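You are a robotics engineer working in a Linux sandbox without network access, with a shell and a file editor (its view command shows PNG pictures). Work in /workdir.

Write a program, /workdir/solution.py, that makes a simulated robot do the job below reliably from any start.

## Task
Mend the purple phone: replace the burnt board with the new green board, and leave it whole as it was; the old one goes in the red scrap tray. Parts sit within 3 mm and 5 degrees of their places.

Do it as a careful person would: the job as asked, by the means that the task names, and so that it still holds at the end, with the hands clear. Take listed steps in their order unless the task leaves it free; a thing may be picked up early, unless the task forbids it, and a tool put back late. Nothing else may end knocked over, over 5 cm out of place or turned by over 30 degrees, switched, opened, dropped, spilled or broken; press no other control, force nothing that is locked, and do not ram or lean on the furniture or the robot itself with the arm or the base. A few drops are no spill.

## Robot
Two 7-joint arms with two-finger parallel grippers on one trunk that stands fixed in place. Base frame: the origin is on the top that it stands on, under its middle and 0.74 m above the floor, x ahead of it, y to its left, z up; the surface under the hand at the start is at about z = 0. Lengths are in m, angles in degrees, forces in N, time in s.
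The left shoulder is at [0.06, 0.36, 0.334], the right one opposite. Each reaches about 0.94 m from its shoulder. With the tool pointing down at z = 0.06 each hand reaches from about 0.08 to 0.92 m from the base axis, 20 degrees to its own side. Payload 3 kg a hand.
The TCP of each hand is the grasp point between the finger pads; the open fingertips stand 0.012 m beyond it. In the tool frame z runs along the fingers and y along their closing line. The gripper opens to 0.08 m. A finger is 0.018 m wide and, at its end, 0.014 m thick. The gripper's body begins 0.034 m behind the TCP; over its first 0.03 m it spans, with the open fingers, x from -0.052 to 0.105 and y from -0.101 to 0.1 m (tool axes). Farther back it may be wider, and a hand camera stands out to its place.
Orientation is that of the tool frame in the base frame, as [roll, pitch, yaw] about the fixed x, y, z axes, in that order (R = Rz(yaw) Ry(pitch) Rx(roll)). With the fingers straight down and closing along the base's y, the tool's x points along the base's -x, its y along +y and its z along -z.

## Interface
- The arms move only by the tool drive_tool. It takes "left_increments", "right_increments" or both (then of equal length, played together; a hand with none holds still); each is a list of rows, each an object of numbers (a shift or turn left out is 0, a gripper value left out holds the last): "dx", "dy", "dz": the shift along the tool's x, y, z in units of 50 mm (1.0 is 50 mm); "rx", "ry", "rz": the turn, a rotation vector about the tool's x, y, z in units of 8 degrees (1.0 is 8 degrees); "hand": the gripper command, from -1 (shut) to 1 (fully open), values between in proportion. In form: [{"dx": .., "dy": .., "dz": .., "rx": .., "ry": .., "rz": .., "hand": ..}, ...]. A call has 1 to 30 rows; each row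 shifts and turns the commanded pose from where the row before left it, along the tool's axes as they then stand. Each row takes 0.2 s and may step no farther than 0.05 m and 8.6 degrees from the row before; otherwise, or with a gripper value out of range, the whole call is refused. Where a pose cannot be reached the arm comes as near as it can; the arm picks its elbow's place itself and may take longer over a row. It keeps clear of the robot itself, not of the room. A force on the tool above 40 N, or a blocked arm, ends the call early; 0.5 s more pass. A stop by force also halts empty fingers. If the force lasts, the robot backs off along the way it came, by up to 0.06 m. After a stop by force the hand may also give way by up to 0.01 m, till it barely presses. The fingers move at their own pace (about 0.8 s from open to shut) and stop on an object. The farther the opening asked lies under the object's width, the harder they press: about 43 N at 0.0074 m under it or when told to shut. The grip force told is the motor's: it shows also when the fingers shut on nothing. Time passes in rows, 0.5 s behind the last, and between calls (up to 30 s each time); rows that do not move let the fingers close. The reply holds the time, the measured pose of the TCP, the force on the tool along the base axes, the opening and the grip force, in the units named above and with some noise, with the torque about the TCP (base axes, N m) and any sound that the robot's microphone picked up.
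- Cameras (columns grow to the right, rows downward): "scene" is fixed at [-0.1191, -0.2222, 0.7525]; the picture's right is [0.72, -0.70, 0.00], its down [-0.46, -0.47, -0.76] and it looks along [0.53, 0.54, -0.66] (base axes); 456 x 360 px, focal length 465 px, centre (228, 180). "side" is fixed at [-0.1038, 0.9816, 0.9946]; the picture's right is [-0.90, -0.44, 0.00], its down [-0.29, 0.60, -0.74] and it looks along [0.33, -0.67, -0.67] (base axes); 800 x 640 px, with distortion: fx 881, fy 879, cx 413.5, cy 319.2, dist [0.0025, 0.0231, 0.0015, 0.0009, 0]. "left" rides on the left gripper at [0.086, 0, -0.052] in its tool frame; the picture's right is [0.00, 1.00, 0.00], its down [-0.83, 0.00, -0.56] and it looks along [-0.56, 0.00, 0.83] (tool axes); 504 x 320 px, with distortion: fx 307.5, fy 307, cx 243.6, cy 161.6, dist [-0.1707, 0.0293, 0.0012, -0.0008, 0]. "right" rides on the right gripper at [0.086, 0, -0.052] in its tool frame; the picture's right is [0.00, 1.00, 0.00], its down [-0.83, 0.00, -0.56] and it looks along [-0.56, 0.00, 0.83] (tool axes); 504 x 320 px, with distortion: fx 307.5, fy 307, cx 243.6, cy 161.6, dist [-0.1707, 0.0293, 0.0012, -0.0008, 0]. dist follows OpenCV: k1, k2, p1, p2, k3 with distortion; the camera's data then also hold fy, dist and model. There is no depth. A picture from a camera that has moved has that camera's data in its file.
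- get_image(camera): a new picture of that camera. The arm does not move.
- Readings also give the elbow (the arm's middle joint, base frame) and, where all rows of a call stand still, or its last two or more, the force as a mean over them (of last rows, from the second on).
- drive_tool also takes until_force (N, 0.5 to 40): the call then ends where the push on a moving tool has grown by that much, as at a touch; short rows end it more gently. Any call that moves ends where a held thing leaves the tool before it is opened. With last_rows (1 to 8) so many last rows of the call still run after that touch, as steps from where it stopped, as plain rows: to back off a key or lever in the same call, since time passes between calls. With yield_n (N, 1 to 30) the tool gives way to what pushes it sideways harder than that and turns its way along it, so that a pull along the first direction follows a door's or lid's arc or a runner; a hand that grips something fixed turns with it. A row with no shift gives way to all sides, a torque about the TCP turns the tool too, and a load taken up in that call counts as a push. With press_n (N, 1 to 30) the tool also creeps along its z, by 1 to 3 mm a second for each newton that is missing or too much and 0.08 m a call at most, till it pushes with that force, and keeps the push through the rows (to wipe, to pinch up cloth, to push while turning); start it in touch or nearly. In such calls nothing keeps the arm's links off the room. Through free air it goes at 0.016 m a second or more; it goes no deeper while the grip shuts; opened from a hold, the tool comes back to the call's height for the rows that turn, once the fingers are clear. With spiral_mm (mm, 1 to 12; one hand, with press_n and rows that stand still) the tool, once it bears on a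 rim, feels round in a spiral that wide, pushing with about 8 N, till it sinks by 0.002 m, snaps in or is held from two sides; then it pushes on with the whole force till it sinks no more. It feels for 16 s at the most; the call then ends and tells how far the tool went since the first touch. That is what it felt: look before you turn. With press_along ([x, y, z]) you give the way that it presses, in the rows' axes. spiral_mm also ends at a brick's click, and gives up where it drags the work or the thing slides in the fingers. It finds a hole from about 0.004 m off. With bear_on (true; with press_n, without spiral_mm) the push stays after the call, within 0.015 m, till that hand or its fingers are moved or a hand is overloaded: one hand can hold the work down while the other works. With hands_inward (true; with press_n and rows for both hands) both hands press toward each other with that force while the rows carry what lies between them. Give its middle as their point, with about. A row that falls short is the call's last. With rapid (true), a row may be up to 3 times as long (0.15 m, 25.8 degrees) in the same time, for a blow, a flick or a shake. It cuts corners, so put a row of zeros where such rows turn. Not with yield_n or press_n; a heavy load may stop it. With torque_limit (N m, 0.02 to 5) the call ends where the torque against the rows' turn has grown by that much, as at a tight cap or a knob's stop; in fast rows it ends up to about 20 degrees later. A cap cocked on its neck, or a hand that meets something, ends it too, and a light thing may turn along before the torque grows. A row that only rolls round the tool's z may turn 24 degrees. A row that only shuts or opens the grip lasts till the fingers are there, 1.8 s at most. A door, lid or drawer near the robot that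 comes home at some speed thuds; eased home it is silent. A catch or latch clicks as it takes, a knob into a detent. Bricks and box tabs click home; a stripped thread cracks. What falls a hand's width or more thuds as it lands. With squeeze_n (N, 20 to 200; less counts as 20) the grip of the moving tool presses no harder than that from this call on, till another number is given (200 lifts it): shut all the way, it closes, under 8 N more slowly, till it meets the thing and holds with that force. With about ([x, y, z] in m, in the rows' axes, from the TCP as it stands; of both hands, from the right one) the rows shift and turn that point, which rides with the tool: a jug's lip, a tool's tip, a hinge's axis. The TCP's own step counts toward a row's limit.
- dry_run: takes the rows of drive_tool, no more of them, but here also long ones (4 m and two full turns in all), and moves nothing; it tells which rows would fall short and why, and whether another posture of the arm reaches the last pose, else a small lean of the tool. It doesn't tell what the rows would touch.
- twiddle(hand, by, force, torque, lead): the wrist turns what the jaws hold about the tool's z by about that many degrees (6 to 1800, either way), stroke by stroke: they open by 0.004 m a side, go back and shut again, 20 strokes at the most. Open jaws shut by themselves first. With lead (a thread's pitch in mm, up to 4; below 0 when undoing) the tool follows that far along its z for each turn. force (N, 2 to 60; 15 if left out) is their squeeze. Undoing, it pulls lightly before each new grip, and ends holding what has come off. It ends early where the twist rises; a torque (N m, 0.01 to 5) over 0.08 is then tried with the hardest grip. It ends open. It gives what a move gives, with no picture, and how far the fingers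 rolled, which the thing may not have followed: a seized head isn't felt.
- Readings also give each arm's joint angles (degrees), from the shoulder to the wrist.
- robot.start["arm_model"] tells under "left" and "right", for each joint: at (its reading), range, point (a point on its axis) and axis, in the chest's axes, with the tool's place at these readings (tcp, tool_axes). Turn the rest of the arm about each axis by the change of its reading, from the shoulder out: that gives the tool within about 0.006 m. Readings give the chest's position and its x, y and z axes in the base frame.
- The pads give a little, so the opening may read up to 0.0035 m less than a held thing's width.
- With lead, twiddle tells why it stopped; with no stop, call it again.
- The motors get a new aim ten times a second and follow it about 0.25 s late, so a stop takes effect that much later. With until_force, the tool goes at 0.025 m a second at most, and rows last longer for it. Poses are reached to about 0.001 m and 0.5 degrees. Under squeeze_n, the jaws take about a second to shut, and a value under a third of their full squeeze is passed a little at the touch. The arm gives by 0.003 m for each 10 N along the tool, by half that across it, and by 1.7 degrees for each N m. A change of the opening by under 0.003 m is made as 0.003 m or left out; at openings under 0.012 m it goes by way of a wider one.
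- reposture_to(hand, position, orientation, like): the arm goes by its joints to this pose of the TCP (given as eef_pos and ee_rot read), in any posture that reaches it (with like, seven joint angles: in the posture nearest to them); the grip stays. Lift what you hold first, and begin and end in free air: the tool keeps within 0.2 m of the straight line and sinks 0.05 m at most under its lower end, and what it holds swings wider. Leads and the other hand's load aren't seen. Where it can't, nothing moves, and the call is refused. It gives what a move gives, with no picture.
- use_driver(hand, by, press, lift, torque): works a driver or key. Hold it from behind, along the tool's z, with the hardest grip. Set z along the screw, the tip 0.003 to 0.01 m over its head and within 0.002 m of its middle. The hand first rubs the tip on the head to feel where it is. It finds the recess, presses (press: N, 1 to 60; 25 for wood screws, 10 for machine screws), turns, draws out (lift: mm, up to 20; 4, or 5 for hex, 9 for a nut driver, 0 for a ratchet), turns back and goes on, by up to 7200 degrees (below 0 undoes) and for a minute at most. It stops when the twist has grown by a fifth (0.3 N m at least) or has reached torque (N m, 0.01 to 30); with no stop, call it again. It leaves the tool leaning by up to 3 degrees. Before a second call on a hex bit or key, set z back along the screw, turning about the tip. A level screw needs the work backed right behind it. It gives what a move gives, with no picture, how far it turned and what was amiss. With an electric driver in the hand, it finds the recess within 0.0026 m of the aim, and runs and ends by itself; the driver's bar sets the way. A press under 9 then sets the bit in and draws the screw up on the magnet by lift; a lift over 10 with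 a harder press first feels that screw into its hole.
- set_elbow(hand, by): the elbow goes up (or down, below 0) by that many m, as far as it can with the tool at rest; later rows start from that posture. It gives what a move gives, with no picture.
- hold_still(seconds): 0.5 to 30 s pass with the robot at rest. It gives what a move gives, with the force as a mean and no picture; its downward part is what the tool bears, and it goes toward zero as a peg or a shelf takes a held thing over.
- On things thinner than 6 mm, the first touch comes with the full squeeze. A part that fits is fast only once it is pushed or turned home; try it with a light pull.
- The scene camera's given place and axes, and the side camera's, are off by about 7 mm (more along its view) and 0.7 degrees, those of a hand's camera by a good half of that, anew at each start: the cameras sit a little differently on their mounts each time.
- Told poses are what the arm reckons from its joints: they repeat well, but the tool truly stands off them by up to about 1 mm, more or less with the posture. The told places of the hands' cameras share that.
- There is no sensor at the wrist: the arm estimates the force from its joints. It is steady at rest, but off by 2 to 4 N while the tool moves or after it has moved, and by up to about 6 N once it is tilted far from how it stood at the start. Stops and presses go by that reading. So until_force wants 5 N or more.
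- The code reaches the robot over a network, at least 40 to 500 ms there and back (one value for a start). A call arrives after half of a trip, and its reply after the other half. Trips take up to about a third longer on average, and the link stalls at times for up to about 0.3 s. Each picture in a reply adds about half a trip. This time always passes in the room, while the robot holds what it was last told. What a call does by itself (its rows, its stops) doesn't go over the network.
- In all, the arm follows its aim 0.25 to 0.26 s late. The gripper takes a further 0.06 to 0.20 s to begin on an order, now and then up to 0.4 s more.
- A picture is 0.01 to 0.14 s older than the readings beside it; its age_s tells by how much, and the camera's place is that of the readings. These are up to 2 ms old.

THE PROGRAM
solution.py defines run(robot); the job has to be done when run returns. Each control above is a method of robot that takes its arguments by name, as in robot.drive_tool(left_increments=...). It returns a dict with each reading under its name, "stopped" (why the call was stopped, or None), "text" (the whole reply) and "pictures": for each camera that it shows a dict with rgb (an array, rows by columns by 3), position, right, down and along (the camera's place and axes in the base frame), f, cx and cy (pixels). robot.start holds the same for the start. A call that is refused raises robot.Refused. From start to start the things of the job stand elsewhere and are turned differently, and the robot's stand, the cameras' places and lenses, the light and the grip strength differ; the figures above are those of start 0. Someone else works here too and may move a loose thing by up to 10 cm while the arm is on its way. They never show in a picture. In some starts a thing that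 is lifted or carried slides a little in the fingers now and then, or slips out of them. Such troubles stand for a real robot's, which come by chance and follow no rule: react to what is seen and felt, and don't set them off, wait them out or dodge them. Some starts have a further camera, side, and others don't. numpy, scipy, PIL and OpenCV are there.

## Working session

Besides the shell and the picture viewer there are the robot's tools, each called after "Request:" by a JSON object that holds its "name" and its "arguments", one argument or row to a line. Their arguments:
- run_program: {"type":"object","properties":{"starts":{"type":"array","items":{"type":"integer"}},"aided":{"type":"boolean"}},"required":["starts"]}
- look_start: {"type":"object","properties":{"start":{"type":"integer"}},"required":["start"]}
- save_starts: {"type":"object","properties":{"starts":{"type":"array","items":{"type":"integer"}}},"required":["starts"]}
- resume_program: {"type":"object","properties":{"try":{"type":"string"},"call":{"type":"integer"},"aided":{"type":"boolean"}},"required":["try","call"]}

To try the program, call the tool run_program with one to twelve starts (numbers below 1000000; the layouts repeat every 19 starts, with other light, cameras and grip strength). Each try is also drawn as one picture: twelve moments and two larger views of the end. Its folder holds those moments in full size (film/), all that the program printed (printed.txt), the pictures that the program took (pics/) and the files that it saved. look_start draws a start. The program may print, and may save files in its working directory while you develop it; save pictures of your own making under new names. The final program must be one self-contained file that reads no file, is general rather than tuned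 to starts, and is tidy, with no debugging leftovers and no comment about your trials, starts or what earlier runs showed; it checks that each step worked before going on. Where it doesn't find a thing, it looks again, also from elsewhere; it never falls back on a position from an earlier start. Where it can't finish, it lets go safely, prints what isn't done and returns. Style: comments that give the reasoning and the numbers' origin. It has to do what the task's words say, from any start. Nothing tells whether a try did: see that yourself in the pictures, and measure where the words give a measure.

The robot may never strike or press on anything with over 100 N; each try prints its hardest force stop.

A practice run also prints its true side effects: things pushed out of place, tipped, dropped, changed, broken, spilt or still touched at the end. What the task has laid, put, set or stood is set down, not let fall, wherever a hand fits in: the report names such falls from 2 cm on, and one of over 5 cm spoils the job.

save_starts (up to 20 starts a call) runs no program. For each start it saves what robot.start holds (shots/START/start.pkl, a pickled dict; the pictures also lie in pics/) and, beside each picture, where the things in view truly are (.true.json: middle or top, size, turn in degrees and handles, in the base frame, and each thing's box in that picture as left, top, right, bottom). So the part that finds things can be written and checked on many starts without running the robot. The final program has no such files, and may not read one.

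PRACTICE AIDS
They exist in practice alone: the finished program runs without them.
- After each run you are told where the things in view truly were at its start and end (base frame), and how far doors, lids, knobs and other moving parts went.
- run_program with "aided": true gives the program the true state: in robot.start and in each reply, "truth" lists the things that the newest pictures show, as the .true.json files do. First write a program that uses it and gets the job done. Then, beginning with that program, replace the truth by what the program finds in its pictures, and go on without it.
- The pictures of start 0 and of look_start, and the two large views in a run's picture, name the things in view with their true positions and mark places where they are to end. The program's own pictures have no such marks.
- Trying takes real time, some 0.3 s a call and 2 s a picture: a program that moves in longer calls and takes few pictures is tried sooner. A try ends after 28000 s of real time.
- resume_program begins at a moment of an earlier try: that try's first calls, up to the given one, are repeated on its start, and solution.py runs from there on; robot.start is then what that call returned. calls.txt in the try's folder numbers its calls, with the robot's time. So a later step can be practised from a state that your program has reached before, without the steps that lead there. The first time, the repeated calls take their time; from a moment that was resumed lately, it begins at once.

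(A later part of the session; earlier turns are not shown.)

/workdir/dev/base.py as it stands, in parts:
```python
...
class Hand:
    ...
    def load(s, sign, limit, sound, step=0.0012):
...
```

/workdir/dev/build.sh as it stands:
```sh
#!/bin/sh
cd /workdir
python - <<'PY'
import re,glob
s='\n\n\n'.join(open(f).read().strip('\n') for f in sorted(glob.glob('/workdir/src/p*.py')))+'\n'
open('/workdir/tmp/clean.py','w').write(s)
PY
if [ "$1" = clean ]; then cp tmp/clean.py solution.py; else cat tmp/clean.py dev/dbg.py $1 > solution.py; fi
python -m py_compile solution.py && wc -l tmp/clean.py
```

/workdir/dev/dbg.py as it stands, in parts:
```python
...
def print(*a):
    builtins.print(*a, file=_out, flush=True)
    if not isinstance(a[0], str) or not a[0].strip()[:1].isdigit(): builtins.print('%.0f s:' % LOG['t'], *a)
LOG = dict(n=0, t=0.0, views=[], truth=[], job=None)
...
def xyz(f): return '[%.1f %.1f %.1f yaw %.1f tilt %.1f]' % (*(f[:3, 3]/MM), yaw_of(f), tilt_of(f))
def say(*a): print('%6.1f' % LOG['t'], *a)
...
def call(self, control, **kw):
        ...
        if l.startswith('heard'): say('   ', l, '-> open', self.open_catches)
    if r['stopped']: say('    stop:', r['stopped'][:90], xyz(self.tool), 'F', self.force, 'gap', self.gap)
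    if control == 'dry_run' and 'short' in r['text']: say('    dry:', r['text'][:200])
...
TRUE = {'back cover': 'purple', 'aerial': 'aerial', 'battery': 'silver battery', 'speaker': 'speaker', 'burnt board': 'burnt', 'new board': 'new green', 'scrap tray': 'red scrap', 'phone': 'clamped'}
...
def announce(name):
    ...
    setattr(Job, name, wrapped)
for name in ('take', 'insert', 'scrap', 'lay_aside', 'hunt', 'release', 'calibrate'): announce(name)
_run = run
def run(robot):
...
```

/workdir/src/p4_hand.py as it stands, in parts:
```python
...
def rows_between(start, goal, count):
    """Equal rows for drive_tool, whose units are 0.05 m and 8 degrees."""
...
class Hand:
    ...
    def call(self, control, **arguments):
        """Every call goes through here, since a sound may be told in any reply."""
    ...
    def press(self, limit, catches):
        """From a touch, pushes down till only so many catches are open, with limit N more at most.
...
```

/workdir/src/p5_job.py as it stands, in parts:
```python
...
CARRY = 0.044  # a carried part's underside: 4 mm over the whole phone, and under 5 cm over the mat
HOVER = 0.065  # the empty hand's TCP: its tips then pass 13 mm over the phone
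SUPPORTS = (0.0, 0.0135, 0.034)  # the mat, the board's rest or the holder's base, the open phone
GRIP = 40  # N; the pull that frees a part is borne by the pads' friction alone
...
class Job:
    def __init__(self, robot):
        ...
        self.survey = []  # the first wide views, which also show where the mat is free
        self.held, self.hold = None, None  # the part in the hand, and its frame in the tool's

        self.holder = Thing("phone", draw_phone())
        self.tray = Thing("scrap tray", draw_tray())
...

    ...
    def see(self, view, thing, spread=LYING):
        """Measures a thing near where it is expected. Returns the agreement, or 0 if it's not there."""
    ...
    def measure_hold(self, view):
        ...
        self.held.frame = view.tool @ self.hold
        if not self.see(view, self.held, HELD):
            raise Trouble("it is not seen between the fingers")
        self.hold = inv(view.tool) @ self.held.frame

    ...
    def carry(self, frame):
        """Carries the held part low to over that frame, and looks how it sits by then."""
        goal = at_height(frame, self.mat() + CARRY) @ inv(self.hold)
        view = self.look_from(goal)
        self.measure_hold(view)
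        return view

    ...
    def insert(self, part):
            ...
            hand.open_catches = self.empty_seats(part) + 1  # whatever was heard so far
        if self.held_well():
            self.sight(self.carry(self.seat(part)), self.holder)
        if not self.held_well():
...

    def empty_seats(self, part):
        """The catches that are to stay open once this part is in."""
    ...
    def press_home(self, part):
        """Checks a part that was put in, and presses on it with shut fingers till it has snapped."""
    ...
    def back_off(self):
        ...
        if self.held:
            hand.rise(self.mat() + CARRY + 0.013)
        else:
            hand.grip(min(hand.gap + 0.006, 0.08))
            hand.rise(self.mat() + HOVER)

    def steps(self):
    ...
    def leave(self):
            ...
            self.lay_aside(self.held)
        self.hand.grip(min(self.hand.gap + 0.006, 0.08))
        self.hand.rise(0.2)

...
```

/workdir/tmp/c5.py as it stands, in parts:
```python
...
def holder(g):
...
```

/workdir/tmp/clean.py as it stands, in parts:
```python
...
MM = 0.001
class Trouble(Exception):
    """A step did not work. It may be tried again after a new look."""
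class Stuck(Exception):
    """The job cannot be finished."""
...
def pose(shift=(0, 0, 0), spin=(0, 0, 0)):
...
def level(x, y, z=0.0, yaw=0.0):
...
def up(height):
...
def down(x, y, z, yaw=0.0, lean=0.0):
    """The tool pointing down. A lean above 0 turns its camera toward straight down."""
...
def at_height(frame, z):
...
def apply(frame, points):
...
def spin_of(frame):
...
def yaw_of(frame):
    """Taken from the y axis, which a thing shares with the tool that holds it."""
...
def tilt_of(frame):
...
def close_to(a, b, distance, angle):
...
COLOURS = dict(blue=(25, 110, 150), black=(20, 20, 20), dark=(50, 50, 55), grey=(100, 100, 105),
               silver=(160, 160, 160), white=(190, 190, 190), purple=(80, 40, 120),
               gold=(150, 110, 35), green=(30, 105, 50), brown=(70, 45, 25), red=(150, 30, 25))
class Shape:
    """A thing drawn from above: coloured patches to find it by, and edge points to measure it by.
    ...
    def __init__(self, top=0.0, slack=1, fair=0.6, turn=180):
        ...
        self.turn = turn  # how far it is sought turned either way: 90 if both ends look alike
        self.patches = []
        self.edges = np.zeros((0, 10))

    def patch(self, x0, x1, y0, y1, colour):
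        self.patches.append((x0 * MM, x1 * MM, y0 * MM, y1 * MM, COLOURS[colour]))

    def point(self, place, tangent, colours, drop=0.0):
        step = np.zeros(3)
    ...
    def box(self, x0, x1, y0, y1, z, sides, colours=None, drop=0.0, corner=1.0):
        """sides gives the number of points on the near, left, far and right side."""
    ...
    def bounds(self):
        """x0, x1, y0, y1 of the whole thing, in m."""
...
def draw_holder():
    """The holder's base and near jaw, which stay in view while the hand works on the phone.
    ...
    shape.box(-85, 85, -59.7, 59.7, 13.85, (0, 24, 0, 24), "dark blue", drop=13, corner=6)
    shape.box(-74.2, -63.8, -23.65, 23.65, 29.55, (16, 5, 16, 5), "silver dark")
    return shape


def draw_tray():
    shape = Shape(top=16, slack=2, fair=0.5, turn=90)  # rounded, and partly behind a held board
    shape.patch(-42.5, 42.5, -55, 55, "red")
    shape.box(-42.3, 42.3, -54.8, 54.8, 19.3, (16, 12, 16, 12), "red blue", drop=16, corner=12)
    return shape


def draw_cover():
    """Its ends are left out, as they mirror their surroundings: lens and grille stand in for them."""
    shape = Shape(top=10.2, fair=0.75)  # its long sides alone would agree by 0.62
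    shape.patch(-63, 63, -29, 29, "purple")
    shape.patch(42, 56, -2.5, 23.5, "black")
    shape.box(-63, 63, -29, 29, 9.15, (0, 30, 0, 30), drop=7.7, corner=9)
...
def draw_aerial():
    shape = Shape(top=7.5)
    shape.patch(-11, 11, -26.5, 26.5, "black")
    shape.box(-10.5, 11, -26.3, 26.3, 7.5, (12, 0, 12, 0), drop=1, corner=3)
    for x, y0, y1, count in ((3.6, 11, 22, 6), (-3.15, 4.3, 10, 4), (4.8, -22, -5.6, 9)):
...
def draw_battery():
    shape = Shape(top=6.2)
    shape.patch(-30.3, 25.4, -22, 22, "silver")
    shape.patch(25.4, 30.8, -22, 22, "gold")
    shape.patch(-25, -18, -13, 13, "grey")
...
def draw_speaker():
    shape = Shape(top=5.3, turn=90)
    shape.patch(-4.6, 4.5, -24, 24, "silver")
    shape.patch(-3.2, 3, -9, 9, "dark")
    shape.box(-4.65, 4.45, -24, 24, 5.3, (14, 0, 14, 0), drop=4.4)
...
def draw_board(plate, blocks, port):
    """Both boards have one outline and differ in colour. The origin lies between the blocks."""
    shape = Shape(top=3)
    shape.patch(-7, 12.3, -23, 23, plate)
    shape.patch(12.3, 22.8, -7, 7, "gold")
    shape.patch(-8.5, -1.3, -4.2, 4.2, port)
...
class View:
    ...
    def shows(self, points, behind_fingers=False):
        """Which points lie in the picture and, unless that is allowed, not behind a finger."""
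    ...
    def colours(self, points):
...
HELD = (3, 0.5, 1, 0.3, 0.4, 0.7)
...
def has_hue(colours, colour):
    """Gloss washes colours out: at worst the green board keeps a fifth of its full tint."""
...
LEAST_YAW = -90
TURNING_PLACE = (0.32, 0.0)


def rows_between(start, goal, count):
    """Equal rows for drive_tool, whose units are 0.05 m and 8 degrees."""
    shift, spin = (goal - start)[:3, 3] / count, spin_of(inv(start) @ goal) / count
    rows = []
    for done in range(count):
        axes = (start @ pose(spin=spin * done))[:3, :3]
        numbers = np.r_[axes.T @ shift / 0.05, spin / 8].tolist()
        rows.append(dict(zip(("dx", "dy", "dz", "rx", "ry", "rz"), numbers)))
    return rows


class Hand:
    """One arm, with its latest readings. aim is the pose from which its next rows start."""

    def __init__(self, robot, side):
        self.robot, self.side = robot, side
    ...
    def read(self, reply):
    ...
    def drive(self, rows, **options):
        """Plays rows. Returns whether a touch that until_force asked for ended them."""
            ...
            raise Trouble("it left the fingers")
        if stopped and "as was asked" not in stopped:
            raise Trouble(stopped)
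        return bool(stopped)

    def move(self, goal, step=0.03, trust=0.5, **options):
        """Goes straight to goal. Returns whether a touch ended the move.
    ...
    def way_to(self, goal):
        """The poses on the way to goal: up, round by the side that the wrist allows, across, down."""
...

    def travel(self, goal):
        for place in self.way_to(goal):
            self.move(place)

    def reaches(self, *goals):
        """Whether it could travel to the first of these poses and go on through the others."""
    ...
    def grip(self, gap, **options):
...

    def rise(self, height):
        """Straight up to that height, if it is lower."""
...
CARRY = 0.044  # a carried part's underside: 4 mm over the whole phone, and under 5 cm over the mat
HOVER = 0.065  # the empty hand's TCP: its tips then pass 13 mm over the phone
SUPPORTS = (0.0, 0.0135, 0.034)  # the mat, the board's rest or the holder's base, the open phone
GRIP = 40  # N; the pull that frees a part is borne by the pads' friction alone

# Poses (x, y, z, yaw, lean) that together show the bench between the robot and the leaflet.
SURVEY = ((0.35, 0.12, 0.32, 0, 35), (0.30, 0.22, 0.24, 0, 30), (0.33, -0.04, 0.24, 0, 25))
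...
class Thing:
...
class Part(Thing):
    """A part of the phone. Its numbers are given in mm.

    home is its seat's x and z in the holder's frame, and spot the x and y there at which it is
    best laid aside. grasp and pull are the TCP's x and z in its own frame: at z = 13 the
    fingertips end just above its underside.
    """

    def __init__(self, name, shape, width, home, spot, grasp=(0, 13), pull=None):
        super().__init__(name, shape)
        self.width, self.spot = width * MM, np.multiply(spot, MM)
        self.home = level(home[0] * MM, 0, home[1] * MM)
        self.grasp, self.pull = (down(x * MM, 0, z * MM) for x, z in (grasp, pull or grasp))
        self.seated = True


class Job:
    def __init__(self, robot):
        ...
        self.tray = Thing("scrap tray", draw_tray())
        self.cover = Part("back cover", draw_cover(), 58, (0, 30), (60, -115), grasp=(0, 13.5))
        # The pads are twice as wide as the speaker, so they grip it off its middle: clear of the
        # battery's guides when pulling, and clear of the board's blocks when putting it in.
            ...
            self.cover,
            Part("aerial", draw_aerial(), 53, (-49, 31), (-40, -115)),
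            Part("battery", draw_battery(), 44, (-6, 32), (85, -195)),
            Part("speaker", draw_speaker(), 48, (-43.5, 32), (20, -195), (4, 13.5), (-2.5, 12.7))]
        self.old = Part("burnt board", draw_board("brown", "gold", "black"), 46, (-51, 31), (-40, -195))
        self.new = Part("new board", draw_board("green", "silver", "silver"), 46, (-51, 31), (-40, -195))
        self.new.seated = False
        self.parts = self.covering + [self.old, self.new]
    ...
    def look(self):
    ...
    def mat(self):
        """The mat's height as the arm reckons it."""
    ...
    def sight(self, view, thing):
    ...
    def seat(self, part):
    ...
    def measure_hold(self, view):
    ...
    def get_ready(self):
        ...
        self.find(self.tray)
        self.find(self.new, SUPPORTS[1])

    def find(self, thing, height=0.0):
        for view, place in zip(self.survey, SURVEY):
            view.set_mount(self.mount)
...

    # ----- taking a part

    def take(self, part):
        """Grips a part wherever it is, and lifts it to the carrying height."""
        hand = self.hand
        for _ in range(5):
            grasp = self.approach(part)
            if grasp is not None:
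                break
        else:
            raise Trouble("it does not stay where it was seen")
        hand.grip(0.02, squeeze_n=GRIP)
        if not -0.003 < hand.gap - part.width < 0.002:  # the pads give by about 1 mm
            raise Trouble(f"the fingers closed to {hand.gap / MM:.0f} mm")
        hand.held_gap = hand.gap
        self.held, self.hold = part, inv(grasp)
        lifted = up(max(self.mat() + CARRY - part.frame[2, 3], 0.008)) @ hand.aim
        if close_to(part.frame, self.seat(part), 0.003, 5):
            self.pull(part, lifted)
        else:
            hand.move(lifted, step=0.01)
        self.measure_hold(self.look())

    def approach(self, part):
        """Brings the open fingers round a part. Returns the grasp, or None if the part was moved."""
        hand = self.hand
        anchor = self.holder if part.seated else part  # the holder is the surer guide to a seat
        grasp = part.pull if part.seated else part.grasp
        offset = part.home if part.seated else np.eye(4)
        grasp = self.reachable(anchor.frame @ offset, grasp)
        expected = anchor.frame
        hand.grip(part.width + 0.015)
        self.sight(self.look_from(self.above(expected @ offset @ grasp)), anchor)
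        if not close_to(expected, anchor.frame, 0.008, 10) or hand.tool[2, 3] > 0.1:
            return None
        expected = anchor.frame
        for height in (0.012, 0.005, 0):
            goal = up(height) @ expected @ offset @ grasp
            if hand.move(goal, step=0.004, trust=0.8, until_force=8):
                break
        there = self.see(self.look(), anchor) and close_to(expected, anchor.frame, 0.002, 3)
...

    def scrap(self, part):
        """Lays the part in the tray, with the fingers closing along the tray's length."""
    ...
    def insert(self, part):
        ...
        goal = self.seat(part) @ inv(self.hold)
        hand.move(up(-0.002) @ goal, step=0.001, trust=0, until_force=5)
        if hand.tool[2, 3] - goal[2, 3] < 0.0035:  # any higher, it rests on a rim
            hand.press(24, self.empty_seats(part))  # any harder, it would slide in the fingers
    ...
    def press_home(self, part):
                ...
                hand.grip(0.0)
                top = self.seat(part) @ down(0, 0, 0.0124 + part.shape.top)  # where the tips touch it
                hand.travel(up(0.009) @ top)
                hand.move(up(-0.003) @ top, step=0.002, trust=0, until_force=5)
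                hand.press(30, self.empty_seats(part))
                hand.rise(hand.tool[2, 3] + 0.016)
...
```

View /workdir/tmp/a.png

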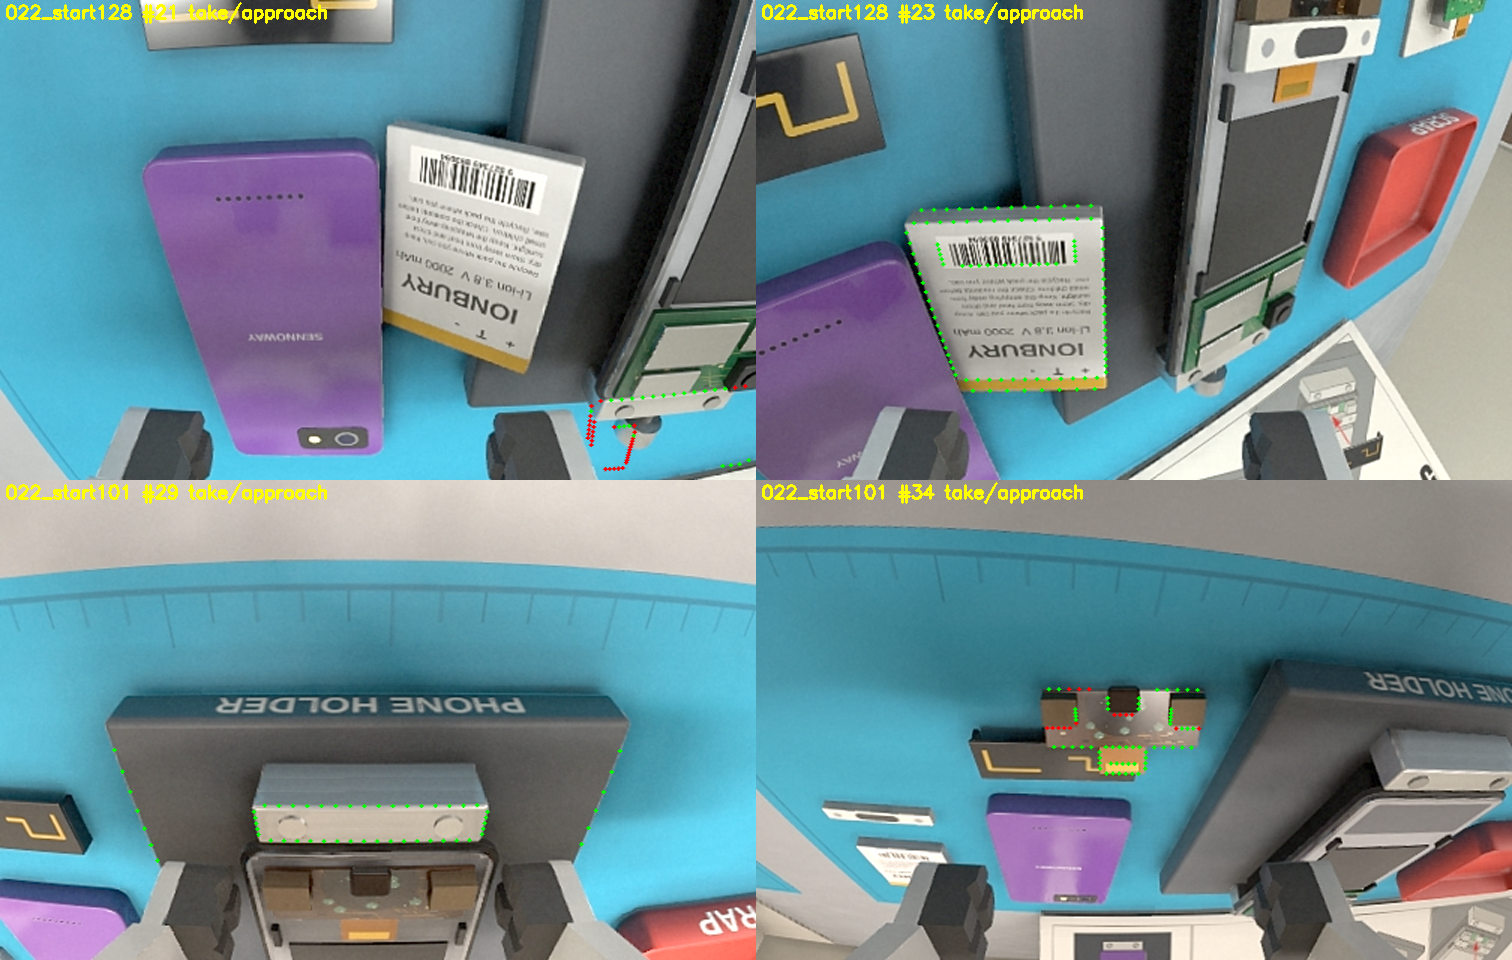

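```bash
cd /workdir && cp -r src tmp/src_v1 && python - <<'EOF'
import re
def sub(path, pairs):
    s = open(path).read()
    for a, b in pairs:
        assert s.count(a) == 1, (path, a, s.count(a))
        s = s.replace(a, b)
    open(path, 'w').write(s)

sub('src/p2_shapes.py', [
('''        self.patches = []
        self.edges = np.zeros((0, 10))
''', '''        self.patches = []
        self.edges = np.zeros((0, 10))
        self.blocks = []  # what the fingers must keep off; a part is gripped by its first block

    def block(self, x0, x1, y0, y1, top):
        self.blocks.append(np.multiply((x0, x1, y0, y1, top), MM))
'''),
('''    shape.box(-74.2, -63.8, -23.65, 23.65, 29.55, (16, 5, 16, 5), "silver dark")
    return shape
''', '''    shape.box(-74.2, -63.8, -23.65, 23.65, 29.55, (16, 5, 16, 5), "silver dark")
    shape.block(-85, 85, -60, 60, 14)
    shape.block(-75, 93, -24, 24, 30)  # the jaws and their screw
    shape.block(-63, 63, -28, 28, 31)  # the open phone
    shape.block(26, 63, -26, 26, 38)  # its main board and lens
    return shape


def draw_rest():
    """The block on which the new board is laid out, in that board's frame lowered to the mat."""
    shape = Shape()
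    shape.block(-21, 31, -32, 32, 13)
    return shape
'''),
('''drop=16, corner=12)
    return shape
''', '''drop=16, corner=12)
    shape.block(-43, 43, -55, 55, 4)
    for side in (1, -1):
        shape.block(41 * side - 2, 41 * side + 2, -55, 55, 20)
        shape.block(-43, 43, 53 * side - 2, 53 * side + 2, 20)
    return shape
'''),
('''    shape.patch(-63, 63, -29, 29, "purple")
''', '''    shape.block(-63, 63, -29, 29, 10.2)
    shape.patch(-63, 63, -29, 29, "purple")
'''),
('''    shape.patch(-11, 11, -26.5, 26.5, "black")
''', '''    shape.block(-11, 11, -26.5, 26.5, 7.5)
    shape.patch(-11, 11, -26.5, 26.5, "black")
'''),
('''    shape.patch(-30.3, 25.4, -22, 22, "silver")
''', '''    shape.block(-30.3, 30.8, -22, 22, 6.2)
    shape.patch(-30.3, 25.4, -22, 22, "silver")
'''),
('''    shape.patch(-4.6, 4.5, -24, 24, "silver")
''', '''    shape.block(-4.6, 4.5, -24, 24, 5.3)
    shape.patch(-4.6, 4.5, -24, 24, "silver")
'''),
('''    shape.patch(-7, 12.3, -23, 23, plate)
''', '''    shape.block(-6, 2.3, -23, 23, 5.7)  # its two blocks as one
    shape.block(-7, 22.8, -23, 23, 1.25)
    shape.patch(-7, 12.3, -23, 23, plate)
'''),
])

sub('src/p4_hand.py', [
('''TURNING_PLACE = (0.32, 0.0)
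''', '''TURNING_PLACE = (0.32, 0.0)
TIP = 0.0124  # the TCP's height over a surface that the fingertips touch


def grid(xs, ys, z):
    return np.stack(np.broadcast_arrays(np.array(xs)[:, None], ys, z), -1)


def hand_points(width, room):
    """Points on the hand's underside, in the tool frame, as it closes from width + room to width."""
    inner, outer = width / 2 + MM, (width + room) / 2
    across = np.linspace(-10, 10, 7) * MM
    half = [grid(across, np.linspace(inner, outer + 0.015, 8), TIP),
            grid(across, np.linspace(outer, outer + 0.03, 6), -0.004),  # thicker above the pads
            grid(np.linspace(-0.052, 0.105, 9), np.linspace(0, 0.101, 6), -0.034)]  # the body
    half = np.vstack([points.reshape(-1, 3) for points in half])
    return np.vstack([half, half * (1, -1, 1)])
'''),
('''        if stopped and "as was asked" not in stopped:
            raise Trouble(stopped)
''', '''        if stopped and not ("until_force" in options and "force" in stopped):
            raise Trouble(stopped)
'''),
('''    def rise(self, height):''', '''    def lower(self, goal, beyond):
        """Goes down to goal and that far beyond it, or till it touches.

        The last 8 mm take 4 mm a second, since the arm's mass makes a blow of any faster touch.
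        The force is told up to 4 N off, so a touch is twice that.
        """
        if self.aim[2, 3] < goal[2, 3] + 0.01 or not self.move(up(0.008) @ goal, until_force=8):
            self.move(up(-beyond) @ goal, step=0.0008, trust=0, until_force=8)

    def rise(self, height):'''),
])

sub('src/p5_job.py', [
('''GRIP = 40  # N; the pull that frees a part is borne by the pads' friction alone
''', '''GRIP = 40  # N; the pull that frees a part is borne by the pads' friction alone
LEAFLET = 0.47  # the hand keeps off the slope of the leaflet, which rises at 54 degrees behind this x
'''),
('''    home is its seat's x and z in the holder's frame, and spot the x and y there at which it is
    best laid aside. grasp and pull are the TCP's x and z in its own frame: at z = 13 the
    fingertips end just above its underside.
    """

    def __init__(self, name, shape, width, home, spot, grasp=(0, 13), pull=None):
        super().__init__(name, shape)
        self.width, self.spot = width * MM, np.multiply(spot, MM)
        self.home = level(home[0] * MM, 0, home[1] * MM)
        self.grasp, self.pull = (down(x * MM, 0, z * MM) for x, z in (grasp, pull or grasp))
        self.seated = True
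''', '''    home is its seat's x and z in the holder's frame, and spot the x and y from the holder at which
    it is best laid aside. grasp and pull are the TCP's x and z in its own frame: at z = 13.6 the
    fingertips end 1.2 mm above its underside, and so above the phone's rim.
    """

    def __init__(self, name, shape, home, spot, grasp=(0, 13.6), pull=None):
        super().__init__(name, shape)
        self.spot, self.home = np.multiply(spot, MM), level(home[0] * MM, 0, home[1] * MM)
        self.grasp, self.pull = (down(x * MM, 0, z * MM) for x, z in (grasp, pull or grasp))
        self.seated = True

    def width(self, grasp):
        x0, x1, y0, y1, _ = self.shape.blocks[0]
        return y1 - y0 if abs(grasp[1, 1]) > 0.7 else x1 - x0

    def grasps(self):
        """Ways to grip it, as (cost, kind, grasp): its own grasp turned, leaned, rolled and slid.

        A turn by 90 degrees grips it by its ends. The costs are on the scale of bite().
        """
        x0, x1, *_ = self.shape.blocks[0]
        for turn, lean, roll, slide in itertools.product(
                (0, 180, 90, 270), (0, 15, 25, -15), (0, 12, -12), (0, 5, -5, 18, -18)):
            width = self.width(level(0, 0, 0, turn))
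            if width < 0.07:
                x = (x0 + x1) / 2 if turn % 180 else self.grasp[0, 3]
                z = self.grasp[2, 3] - TIP - width / 2 * np.sin(np.radians(abs(roll)))
                tips = level(x, 0, z, turn) @ pose((slide * MM, 0, 0), (roll, 0, 0))
                cost = (turn != 0) + abs(lean) / 40 + abs(roll) / 12 + min(abs(slide), 7) / 7
                yield cost, (turn, lean), tips @ down(0, 0, 0, 0, lean) @ up(-TIP)

    def bite(self, grasp):
        """How deep, in mm, the worse of the two pads holds it, as a mean over its best 5 mm."""
        x0, x1, y0, y1, top = self.shape.blocks[0]
        sides = np.array([1, -1]) * (self.width(grasp) / 2 - 2 * MM)
        x, y, z = apply(grasp, grid(np.arange(-9, 10) * MM, sides, TIP)).T
        depth = np.clip(top - z, 0, top) * ((x0 < x) & (x < x1) & (y0 < y) & (y < y1))
        return np.sort(depth)[:, -5:].mean(1).min() / MM
'''),
('''        self.cover = Part("back cover", draw_cover(), 58, (0, 30), (60, -115), grasp=(0, 13.5))
''', '''        self.rest = Thing("board's rest", draw_rest())
        # What comes off first is laid farthest, so that no part is carried over another.
        self.cover = Part("back cover", draw_cover(), (0, 30), (45, -260))
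'''),
('''            Part("aerial", draw_aerial(), 53, (-49, 31), (-40, -115)),
            Part("battery", draw_battery(), 44, (-6, 32), (85, -195)),
            Part("speaker", draw_speaker(), 48, (-43.5, 32), (20, -195), (4, 13.5), (-2.5, 12.7))]
        self.old = Part("burnt board", draw_board("brown", "gold", "black"), 46, (-51, 31), (-40, -195))
        self.new = Part("new board", draw_board("green", "silver", "silver"), 46, (-51, 31), (-40, -195))
''', '''            Part("aerial", draw_aerial(), (-49, 31), (-50, -255), (0, 14)),
            Part("battery", draw_battery(), (-6, 32), (55, -165), (0, 13.3)),
            Part("speaker", draw_speaker(), (-43.5, 32), (-15, -165), (4, 13.5), (-2.5, 12.9))]
        self.old = Part("burnt board", draw_board("brown", "gold", "black"), (-51, 31), (-60, -140))
        self.new = Part("new board", draw_board("green", "silver", "silver"), (-51, 31), (-60, -140))
'''),
('''        self.find(self.new, SUPPORTS[1])
''', '''        self.find(self.new, SUPPORTS[1])
        if self.new.frame[2, 3] > self.mat() + SUPPORTS[1] / 2:
            self.rest.frame = at_height(self.new.frame, self.mat())
'''),
])

s = open('src/p5_job.py').read()
a = s.index('    # ----- taking a part'); b = s.index('    def scrap(self, part):')
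s = s[:a] + '''    # ----- taking a part

    def take(self, part):
        """Grips a part wherever it is, and lifts it to the carrying height."""
        hand = self.hand
        for _ in range(5):
            grasp = self.approach(part)
            if grasp is not None:
                break
        else:
            raise Trouble("the fingers did not get round it")
        hand.grip(max(part.width(grasp) - 0.02, 0), squeeze_n=GRIP)
        if not -0.003 < hand.gap - part.width(grasp) < 0.004:  # the pads give by about 1 mm
            raise Trouble(f"the fingers closed to {hand.gap / MM:.0f} mm")
        hand.held_gap = hand.gap
        self.held, self.hold = part, inv(grasp)
        lifted = up(max(self.mat() + CARRY - part.frame[2, 3], 0.008)) @ hand.aim
        if self.in_seat(part):
            self.pull(part)
        hand.move(lifted, step=0.01)
        self.measure_hold(self.look())

    def in_seat(self, part):
        return part.seated or close_to(part.frame, self.seat(part), 0.003, 5)

    def approach(self, part):
        """Brings the open fingers round a part. Returns the grasp, or None if it needs another go."""
        hand = self.hand

        def measure(look_for):
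            """The holder is a surer guide to a seated part than the part's own edges."""
            found = look_for(self.look(), self.holder if part.seated else part)
            part.frame = self.seat(part) if part.seated else part.frame
            return found

        part.frame = self.seat(part) if part.seated else part.frame
        grasp, room = self.choose_grasp(part)
        hand.grip(part.width(grasp) + room if room else 0.08)
        hand.travel(self.above(part.frame @ grasp))
        measure(self.sight)
        grasp, room = self.choose_grasp(part)
        if not close_to(hand.tool, self.above(part.frame @ grasp), 0.008, 10):
            return None
        if not room:
            return self.drag(part)
        if abs(hand.gap - part.width(grasp) - room) > 0.003:
            hand.grip(part.width(grasp) + room)
        goal = part.frame @ grasp
        for height, step in ((0.012, 0.004), (0.005, 0.002), (0, 0.001)):
            if hand.move(up(height) @ goal, step=step, trust=0.8, until_force=8):
                break
        if measure(self.see) and close_to(hand.tool, part.frame @ grasp, 0.002, 3):
            return inv(part.frame) @ hand.tool
        hand.rise(self.above(goal)[2, 3])
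        return None

    def above(self, goal):
        return at_height(goal, max(goal[2, 3] + 0.02, self.mat() + HOVER))

    def clearance(self, points):
        """How far the lowest of these points stays above all that is known to lie under it."""
        least = np.min(points[:, 2] - np.maximum(self.mat(), 1.4 * (points[:, 0] - LEAFLET)))
        for thing in self.parts + [self.holder, self.tray, self.rest]:
            frame = self.seat(thing) if getattr(thing, "seated", False) else thing.frame
            if frame is not None:
                x, y, z = apply(inv(frame), points).T
                for x0, x1, y0, y1, top in thing.shape.blocks:
                    least = np.min(z[(x0 < x) & (x < x1) & (y0 < y) & (y < y1)] - top, initial=least)
        return least

    def choose_grasp(self, part):
        """The best grasp that the arm reaches, and the room by which the fingers open for it.

        Each is raised till the hand clears its surroundings, and must then still bite 2.5 mm deep.
        If none does, the room is 0 and the grasp is the place of the shut fingers on the part.
        """
        choices = [(-9, "pull", part.pull, 0.015)] if self.in_seat(part) else []
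        for (cost, kind, grasp), room in itertools.product(part.grasps(), (0.015, 0.007)):
            tool = part.frame @ grasp
            clear = self.clearance(apply(tool, hand_points(part.width(grasp), room)))
            grasp = inv(part.frame) @ up(max(0.5 * MM - clear, 0)) @ tool
            if part.bite(grasp) > 2.5:
                cost += abs(yaw_of(tool)) / 120 + tilt_of(tool) / 50 + (room < 0.01)
                choices.append((cost - min(part.bite(grasp), 3.5), kind, grasp, room))
        top = apply(part.frame, np.array([0, 0, part.shape.blocks[0][4]])) + (0, 0, TIP)
        choices += [(9, yaw, inv(part.frame) @ down(*top, yaw), 0) for yaw in (0, 90, 180)]
        tried = set()
        for _, kind, grasp, room in sorted(choices, key=lambda choice: choice[0]):
            goal = part.frame @ grasp
            if kind not in tried and self.hand.reaches(self.above(goal), goal):
                return grasp, room
            tried.add(kind)
        raise Stuck(f"the {part.name} is out of reach")

    def drag(self, part):
        """Slides a part that leaves the fingers no room toward bare mat, under the shut fingertips."""
        hand = self.hand
        way = self.free_spot(part, part.frame[:2, 3])[:2, 3] - part.frame[:2, 3]
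        way = level(*way * min(1, 0.05 / (norm(way) + MM)))
        grasp, _ = self.choose_grasp(part)
        hand.grip(0.0)
        hand.lower(part.frame @ grasp, 0.005)
        hand.move(way @ hand.aim, step=0.002, trust=0, press_n=6)
        part.frame, hand.aim = way @ part.frame, hand.tool
        hand.rise(self.mat() + HOVER)

    def pull(self, part):
        """Pulls a part out of its catch. While that holds, the arm's give keeps it short of its aim.

        The holder's near end lifts at 14 N, and a catch may take a little more. Short tugs, ever
        harder, then add the holder's inertia to its weight.
        """
        hand, start = self.hand, self.hand.aim
        hand.move(up(0.008) @ start, step=0.001, trust=0)
        for tug in (0.02, 0.03, 0.04, 0.05, 0.07, None):
            if hand.aim[2, 3] - hand.tool[2, 3] < 0.003:
                part.seated, self.holder.shape = False, draw_holder()
                return
            if tug:
                hand.drive([{"dz": -tug / 0.05}, {"dz": tug / 0.05}], rapid=tug > 0.05)
        hand.move(up(0.001) @ start, step=0.001, trust=0)
        self.release(0.015)
        raise Trouble("it did not come off")

    # ----- putting a part down

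    def carry(self, frame):
        """Carries the held part low to over that frame, and looks how it sits by then."""
        self.hand.travel(at_height(frame, self.mat() + CARRY) @ inv(self.hold), step=0.02)
        view = self.look()
        self.measure_hold(view)
        return view

    def release(self, room):
        """Opens to room more than the held part's width, and rises."""
        hand, part, width = self.hand, self.held, self.hand.gap + MM
        part.frame, self.held = hand.tool @ self.hold, None
        hand.grip(width + 0.006)  # the first step frees it without a jerk
        if room > 0.006:
            hand.grip(width + room)
        hand.aim = hand.tool
        hand.rise(self.mat() + HOVER)

    def set_down(self, frame, room):
        """Lowers the held part till it touches at that frame, lets go, and sees where it lies."""
        hand, part, goal = self.hand, self.held, frame @ inv(self.hold)
        hand.lower(goal, 0.005)
        if hand.tool[2, 3] - goal[2, 3] > 0.006:
            raise Trouble("something is in its way")
        self.release(room)
        part.frame = frame
        self.sight(self.look(), part)

    def free_spot(self, part, wish):
        """The bare mat nearest to the place wished for that has room for the part and the fingers."""
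        points = grid(np.arange(0.12, 0.52, 0.005), np.arange(-0.35, 0.4, 0.005), self.mat())
        free = np.any([view.shows(points) & has_hue(view.colours(points), COLOURS["blue"])
                       for view in self.survey], 0)
        free = cv2.medianBlur(free.astype(np.uint8), 3)  # drops the mat's printed lines
        for other in self.parts + [self.tray, self.holder]:
            if other is not part and not getattr(other, "seated", False):
                x0, x1, y0, y1 = other.shape.bounds()
                x, y, _ = np.moveaxis(apply(inv(other.frame), points), -1, 0)
                free[(x0 < x) & (x < x1) & (y0 < y) & (y < y1)] = 0
        x0, x1, _, y1 = part.shape.bounds()
        room = [2 * int((half + 0.022) / 0.005) + 1 for half in (max(-x0, x1), y1)]  # an open finger
        free = cv2.erode(free, np.ones(room, np.uint8), borderValue=0)
        # The hand's body stands out 0.105 m toward the robot and 0.052 m toward the leaflet.
        spots = points[(free > 0) & (points[..., 0] > 0.22) & (points[..., 0] < LEAFLET - 0.052)]
        if not len(spots):
            raise Stuck(f"there is no room on the mat for the {part.name}")
        return level(*spots[norm(spots[:, :2] - wish, axis=1).argmin()])

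    def lay_aside(self, part):
        spot = self.free_spot(part, self.holder.frame[:2, 3] + part.spot)
        if abs(yaw_of(inv(self.hold)) - LEAST_YAW) < 20:  # keeps the wrist off its limit
            spot = spot @ level(0, 0, 0, 20)
        self.carry(spot)
        self.set_down(spot, 0.012)

''' + s[b:]
open('src/p5_job.py', 'w').write(s)
sub('src/p5_job.py', [
('''        hand.move(up(-0.002) @ goal, step=0.001, trust=0, until_force=5)
''', '''        hand.lower(goal, 0.002)
'''),
('''down(0, 0, 0.0124 + part.shape.top)  # where the tips touch it
                hand.travel(up(0.009) @ top)
                hand.move(up(-0.003) @ top, step=0.002, trust=0, until_force=5)
''', '''down(0, 0, part.shape.blocks[0][4] + TIP)
                hand.travel(up(0.009) @ top)
                hand.lower(top, 0.006)
'''),
])
sub('src/p4_hand.py', [
('''    def travel(self, goal):
        for place in self.way_to(goal):
            self.move(place)
''', '''    def travel(self, goal, step=0.03):
        for place in self.way_to(goal):
            self.move(place, step)
''')])
EOF
cat > dev/t1.py <<'EOF'
exec(open('/workdir/tmp/clean.py').read())
import pickle, time
class R:
    start = pickle.load(open('/workdir/shots/0/start.pkl', 'rb'))
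    def dry_run(self, **k): return dict(text='')
j = Job(R()); j.holder.frame = level(0.325, 0.05); j.tray.frame = level(0.38, 0.205); j.new.frame = level(0.2, 0.2, 0.013, 20); j.rest.frame = level(0.2, 0.2, 0, 20)
np.set_printoptions(precision=1, suppress=True)
def show(p):
    t = time.time(); g, room = j.choose_grasp(p); T = p.frame @ g
    print(p.name, 'grasp xyz', g[:3, 3]/MM, 'turn %.0f' % yaw_of(g), 'rel tilt %.0f' % tilt_of(g), 'tool yaw %.0f tilt %.0f' % (yaw_of(T), tilt_of(T)), 'room', room, 'bite %.1f' % p.bite(g), '%.2f s' % (time.time()-t))
show(j.new)
for p in j.covering:
    p.frame = j.seat(p); show(p); p.seated = False; p.frame = level(*(j.holder.frame[:2, 3] + p.spot)); show(p)
c, a, b, s = j.covering
b.frame = level(0.347, -0.0164, 0.0105) @ pose(spin=(30.4, 0, 0)); show(b)
b.frame = level(0.33, -0.002, 0.014); show(b); b.frame = level(0.38, -0.115)
for y, r in ((-0.036, 14), (-0.025, 18), (-0.014, 26)):
    c.frame = level(0.33, y, 0.029*np.sin(np.radians(r))) @ pose(spin=(r, 0, 0)); show(c)
c.frame = level(0.37, -0.21)
j.old.seated = False; j.old.frame = level(0.31, 0.125, 0.015) @ pose(spin=(8, 0, 0)); show(j.old)
j.old.frame = level(0.30, 0.125, 0.007) @ pose(spin=(-20, 0, 0)); show(j.old)
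j.old.frame = level(0.373, 0.205, 0.004); show(j.old)
EOF
dev/build.sh && OMP_NUM_THREADS=1 python dev/t1.py
```

```text
1230 tmp/clean.py
new board grasp xyz [ 0.   0.  13.6] turn 0 rel tilt 0 tool yaw 20 tilt 0 room 0.015 bite 4.5 0.25 s
back cover grasp xyz [ 0.   0.  13.6] turn -0 rel tilt 0 tool yaw -0 tilt 0 room 0.015 bite 9.0 0.13 s
back cover grasp xyz [ 0.   0.  13.6] turn -0 rel tilt 0 tool yaw -0 tilt 0 room 0.015 bite 9.0 0.13 s
aerial grasp xyz [ 0.  0. 14.] turn -0 rel tilt 0 tool yaw -0 tilt 0 room 0.015 bite 5.9 0.26 s
aerial grasp xyz [ 0.  0. 14.] turn -0 rel tilt 0 tool yaw -0 tilt 0 room 0.015 bite 5.9 0.23 s
battery grasp xyz [ 0.   0.  13.3] turn -0 rel tilt 0 tool yaw -0 tilt 0 room 0.015 bite 5.3 0.24 s
battery grasp xyz [ 0.   0.  13.3] turn -0 rel tilt 0 tool yaw -0 tilt 0 room 0.015 bite 5.3 0.24 s
speaker grasp xyz [-2.5  0.  12.9] turn -0 rel tilt 0 tool yaw -0 tilt 0 room 0.015 bite 4.8 0.24 s
speaker grasp xyz [ 4.   0.  13.5] turn -0 rel tilt 0 tool yaw -0 tilt 0 room 0.015 bite 4.2 0.24 s
battery grasp xyz [ 0.2  0.  13.3] turn -90 rel tilt 0 tool yaw -90 tilt 30 room 0.015 bite 5.3 0.23 s
battery grasp xyz [ 0.3 -0.  13.3] turn 90 rel tilt 0 tool yaw 90 tilt 0 room 0.015 bite 5.3 0.23 s
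back cover grasp xyz [ 0.   1.2 18.2] turn -0 rel tilt 0 tool yaw -0 tilt 14 room 0.015 bite 4.4 0.13 s
back cover grasp xyz [ 0.   2.  19.6] turn -0 rel tilt 0 tool yaw -0 tilt 18 room 0.015 bite 3.0 0.12 s
back cover grasp xyz [ 0.   5.4 21.3] turn -0 rel tilt 26 tool yaw -0 tilt 0 room 0 bite 0.0 0.12 s
burnt board grasp xyz [0.  2.8 9.9] turn -0 rel tilt 12 tool yaw -0 tilt 4 room 0.015 bite 3.6 0.23 s
burnt board grasp xyz [-1.9 -0.2 14.1] turn 90 rel tilt 0 tool yaw 90 tilt 20 room 0.015 bite 4.0 0.24 s
burnt board grasp xyz [ 0.   0.  13.6] turn -0 rel tilt 0 tool yaw -0 tilt 0 room 0.015 bite 4.5 0.24 s
```

```bash
cd /workdir && cat > dev/sub.py <<'EOF'
def sub(path, pairs):
    s = open(path).read()
    for a, b in pairs:
        assert s.count(a) == 1, (path, a, s.count(a))
        s = s.replace(a, b)
    open(path, 'w').write(s)
def between(path, start, end, new):
    s = open(path).read(); a = s.index(start); b = s.index(end, a)
    open(path, 'w').write(s[:a] + new + s[b:])
EOF
python - <<'EOF'
exec(open('/workdir/dev/sub.py').read())
P = 'src/p5_job.py'
sub(P, [
('''HOVER = 0.065  # the empty hand's TCP: its tips then pass 13 mm over the phone
''', '''HOVER = 0.052  # the empty hand's lowest point: 12 mm over the phone
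'''),
('''        self.held, self.hold = None, None  # the part in the hand, and its frame in the tool's
''', '''        self.held, self.hold = None, None  # the part in the hand, and its frame in the tool's
        self.hold_seen = False
'''),
('''        if not self.see(view, self.held, HELD):
            raise Trouble("it is not seen between the fingers")
''', '''        self.hold_seen = self.see(view, self.held, HELD) > 0
'''),
('''        lifted = up(max(self.mat() + CARRY - part.frame[2, 3], 0.008)) @ hand.aim
        if self.in_seat(part):
            self.pull(part)
        hand.move(lifted, step=0.01)
''', '''        if self.in_seat(part):
            self.pull(part)
        else:
            hand.move(up(max(self.mat() + CARRY - part.frame[2, 3], 0.008)) @ hand.aim, step=0.01)
        self.rise(CARRY)
'''),
('''            return self.drag(part)
''', '''            return self.drag(part, grasp)
'''),
('''            return inv(part.frame) @ hand.tool
        hand.rise(self.above(goal)[2, 3])
        return None

    def above(self, goal):
        return at_height(goal, max(goal[2, 3] + 0.02, self.mat() + HOVER))
''', '''            return grasp
        self.rise(HOVER)
        return None

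    def raised(self, tool, height):
        """That pose of the tool, raised if need be till the whole hand is so high over the mat."""
        lowest = apply(tool, hand_points(0.06, 0.02))[:, 2].min()
        return up(max(self.mat() + height - lowest, 0)) @ tool

    def above(self, goal):
        return self.raised(up(0.02) @ goal, HOVER)

    def rise(self, height):
        self.hand.rise(self.raised(self.hand.tool, height)[2, 3])
'''),
('''    def drag(self, part):''', '''    def drag(self, part, grasp):'''),
('''        grasp, _ = self.choose_grasp(part)
        hand.grip(0.0)''', '''        hand.grip(0.0)'''),
('''hand.aim = way @ part.frame, hand.tool
        hand.rise(self.mat() + HOVER)''', '''hand.aim = way @ part.frame, hand.tool
        self.rise(HOVER)'''),
('''        self.hand.travel(at_height(frame, self.mat() + CARRY) @ inv(self.hold), step=0.02)
''', '''        goal = at_height(frame, self.mat() + CARRY) @ inv(self.hold)
        self.hand.travel(self.raised(goal, CARRY), step=0.02)
'''),
('''        hand.aim = hand.tool
        hand.rise(self.mat() + HOVER)
''', '''        hand.aim = hand.tool
        self.rise(HOVER)
'''),
('''        hand, part, goal = self.hand, self.held, frame @ inv(self.hold)
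        hand.lower(goal, 0.005)
        if hand.tool[2, 3] - goal[2, 3] > 0.006:
            raise Trouble("something is in its way")
''', '''        part = self.held
        self.hand.lower(frame @ inv(self.hold), 0.005)
'''),
('''            hand.rise(self.mat() + CARRY + 0.013)
        else:
            hand.grip(min(hand.gap + 0.006, 0.08))
            hand.rise(self.mat() + HOVER)
''', '''            self.rise(CARRY)
        else:
            hand.grip(hand.gap + 0.006)
            self.rise(HOVER)
'''),
('''        self.hand.grip(min(self.hand.gap + 0.006, 0.08))
''', '''        self.hand.grip(self.hand.gap + 0.006)
'''),
])
between(P, '        if self.held_well():\n            self.sight(self.carry', '    def empty_seats', '''        if not self.line_up(part):
            self.lay_aside(part)
            raise Trouble("it has to be gripped anew")
        goal = self.seat(part) @ inv(self.hold)
        hand.lower(goal, 0.002)
        if hand.tool[2, 3] - goal[2, 3] < 0.0035:  # any higher, it rests on a rim
            hand.press(24, self.empty_seats(part))  # any harder, it would slide in the fingers
        self.release(0.012)
        self.press_home(part)

    def line_up(self, part):
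        """Brings the held part to 9 mm over its seat. Returns False if it is not held well enough.

        Part and holder are measured in the same picture, so the camera's errors cancel.
        """
        hand = self.hand
        if self.held_well():
            self.sight(self.carry(self.seat(part)), self.holder)
        if not self.held_well():
            return False
        hand.travel(up(0.013) @ self.seat(part) @ inv(self.hold), step=0.02)
        for _ in range(3):
            hand.move(up(0.009) @ self.seat(part) @ inv(self.hold), step=0.004, trust=0.8)
            view = self.look()
            self.measure_hold(view)
            if not self.see(view, self.holder):
                raise Trouble("the phone is not where it was")
            if not self.held_well() or close_to(part.frame, up(0.009) @ self.seat(part), 0.002, 1.5):
                break
        return self.held_well()

    def held_well(self):
        """With another grasp, the fingers might meet the phone before the part is in."""
        return self.hold_seen and close_to(inv(self.hold), self.held.grasp, 0.003, 4)

''')
sub('src/p4_hand.py', [('''        if self.aim[2, 3] < goal[2, 3] + 0.01 or not self.move(up(0.008) @ goal, until_force=8):
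            self.move(up(-beyond) @ goal, step=0.0008, trust=0, until_force=8)
''', '''        if self.aim[2, 3] > goal[2, 3] + 0.01:
            self.move(up(0.008) @ goal, until_force=8)
        self.move(up(-beyond) @ goal, step=0.0008, trust=0, until_force=8)
''')])
sub('dev/dbg.py', [('''for name in ('take', 'insert', 'scrap', 'lay_aside', 'hunt', 'release', 'calibrate'): announce(name)
''', '''for name in ('take', 'insert', 'scrap', 'lay_aside', 'hunt', 'release', 'calibrate', 'drag'): announce(name)
_choose = Job.choose_grasp
def choose(self, part):
    g, room = _choose(self, part); T = part.frame @ g
    if not (close_to(g, part.grasp, 1e-4, 0.1) or close_to(g, part.pull, 1e-4, 0.1)):
        say('    grasp', g[:3, 3]/MM, 'turn %.0f rel tilt %.0f' % (yaw_of(g), tilt_of(g)), 'tool', xyz(T), 'room', room, 'bite %.1f' % part.bite(g))
    return g, room
Job.choose_grasp = choose
'''),
("    if r['stopped']: say(", "    if r['stopped'] and 'limit' in r['stopped']: print('LIMIT', [f.name for f in traceback.extract_stack() if f.name in dir(Job)][-2:])\n    if r['stopped']: say("),
("    if not isinstance(a[0], str) or not a[0].strip()[:1].isdigit(): builtins.print('%.0f s:' % LOG['t'], *a)", "    if not isinstance(a[0], str) or not a[0].strip()[:1].isdigit(): builtins.print('%.0f s:' % LOG['t'], ' '.join(map(str, a)).replace('; trying again', '')[:90].replace('The phone is whole with its new board, and the burnt one is in the scrap tray.', 'OK'))"),
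])
EOF
cat > dev/drop.py <<'EOF'

# dev: lets go of each part once per carry, at a random point of the way
import zlib
DROP = dict(rng=None, done=set(), n=0)
_carry = Job.carry
def carry(self, frame):
    h, part = self.hand, self.held
    if DROP['rng'] is None: DROP['rng'] = np.random.default_rng(zlib.crc32(self.survey[0].rgb.tobytes()))
    key = (part.name, self.step_no); rng = DROP['rng']
    if key not in DROP['done']:
        DROP['done'].add(key)
        goal = self.raised(at_height(frame, self.mat() + CARRY) @ inv(self.hold), CARRY)
        d = norm((goal - h.aim)[:3, 3]); n = int(np.ceil(max(d/0.02, norm(spin_of(inv(h.aim) @ goal))/7)))
        if n < 25 and d > 0.05:
            far = rng.uniform(0.02, 0.13)
            far = far if rng.random() < 0.5 or self.step_no < 6 else d - far + 0.02
            k = int(np.clip(round(far/d*n), 1, n))
            rows = rows_between(h.aim, goal, n)[:k + 1]
            rows[max(k - 1, 0)]['hand'] = min((h.gap + 0.02)/0.04 - 1, 1)
            h.held_gap = 0.0
            h.call('drive_tool', right_increments=rows); h.aim = h.tool
            r = h.call('get_image', camera='scene')
            tr = [(t['centre'], t['yaw']+90, t['tilt']) for t in r['truth'] if TRUE[part.name] in t['name']]
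            rel = [(np.round((np.array(c) - self.holder.frame[:3, 3])/MM).astype(int).tolist(), y, t) for c, y, t in tr]
            say('DROP', part.name, rel)
            raise Trouble('dropped %s' % rel)
    return _carry(self, frame)
Job.carry = carry
_shift = Job.shift
Job.step_no = 0
def shift(self, part, put):
    self.step_no += 1
    return _shift(self, part, put)
Job.shift = shift
EOF
dev/build.sh && OMP_NUM_THREADS=1 python dev/t1.py | head -3
```

```text
1247 tmp/clean.py
new board grasp xyz [ 0.   0.  13.6] turn 0 rel tilt 0 tool yaw 20 tilt 0 room 0.015 bite 4.5 0.25 s
back cover grasp xyz [ 0.   0.  13.6] turn -0 rel tilt 0 tool yaw -0 tilt 0 room 0.015 bite 9.0 0.13 s
back cover grasp xyz [ 0.   0.  13.6] turn -0 rel tilt 0 tool yaw -0 tilt 0 room 0.015 bite 9.0 0.12 s
```

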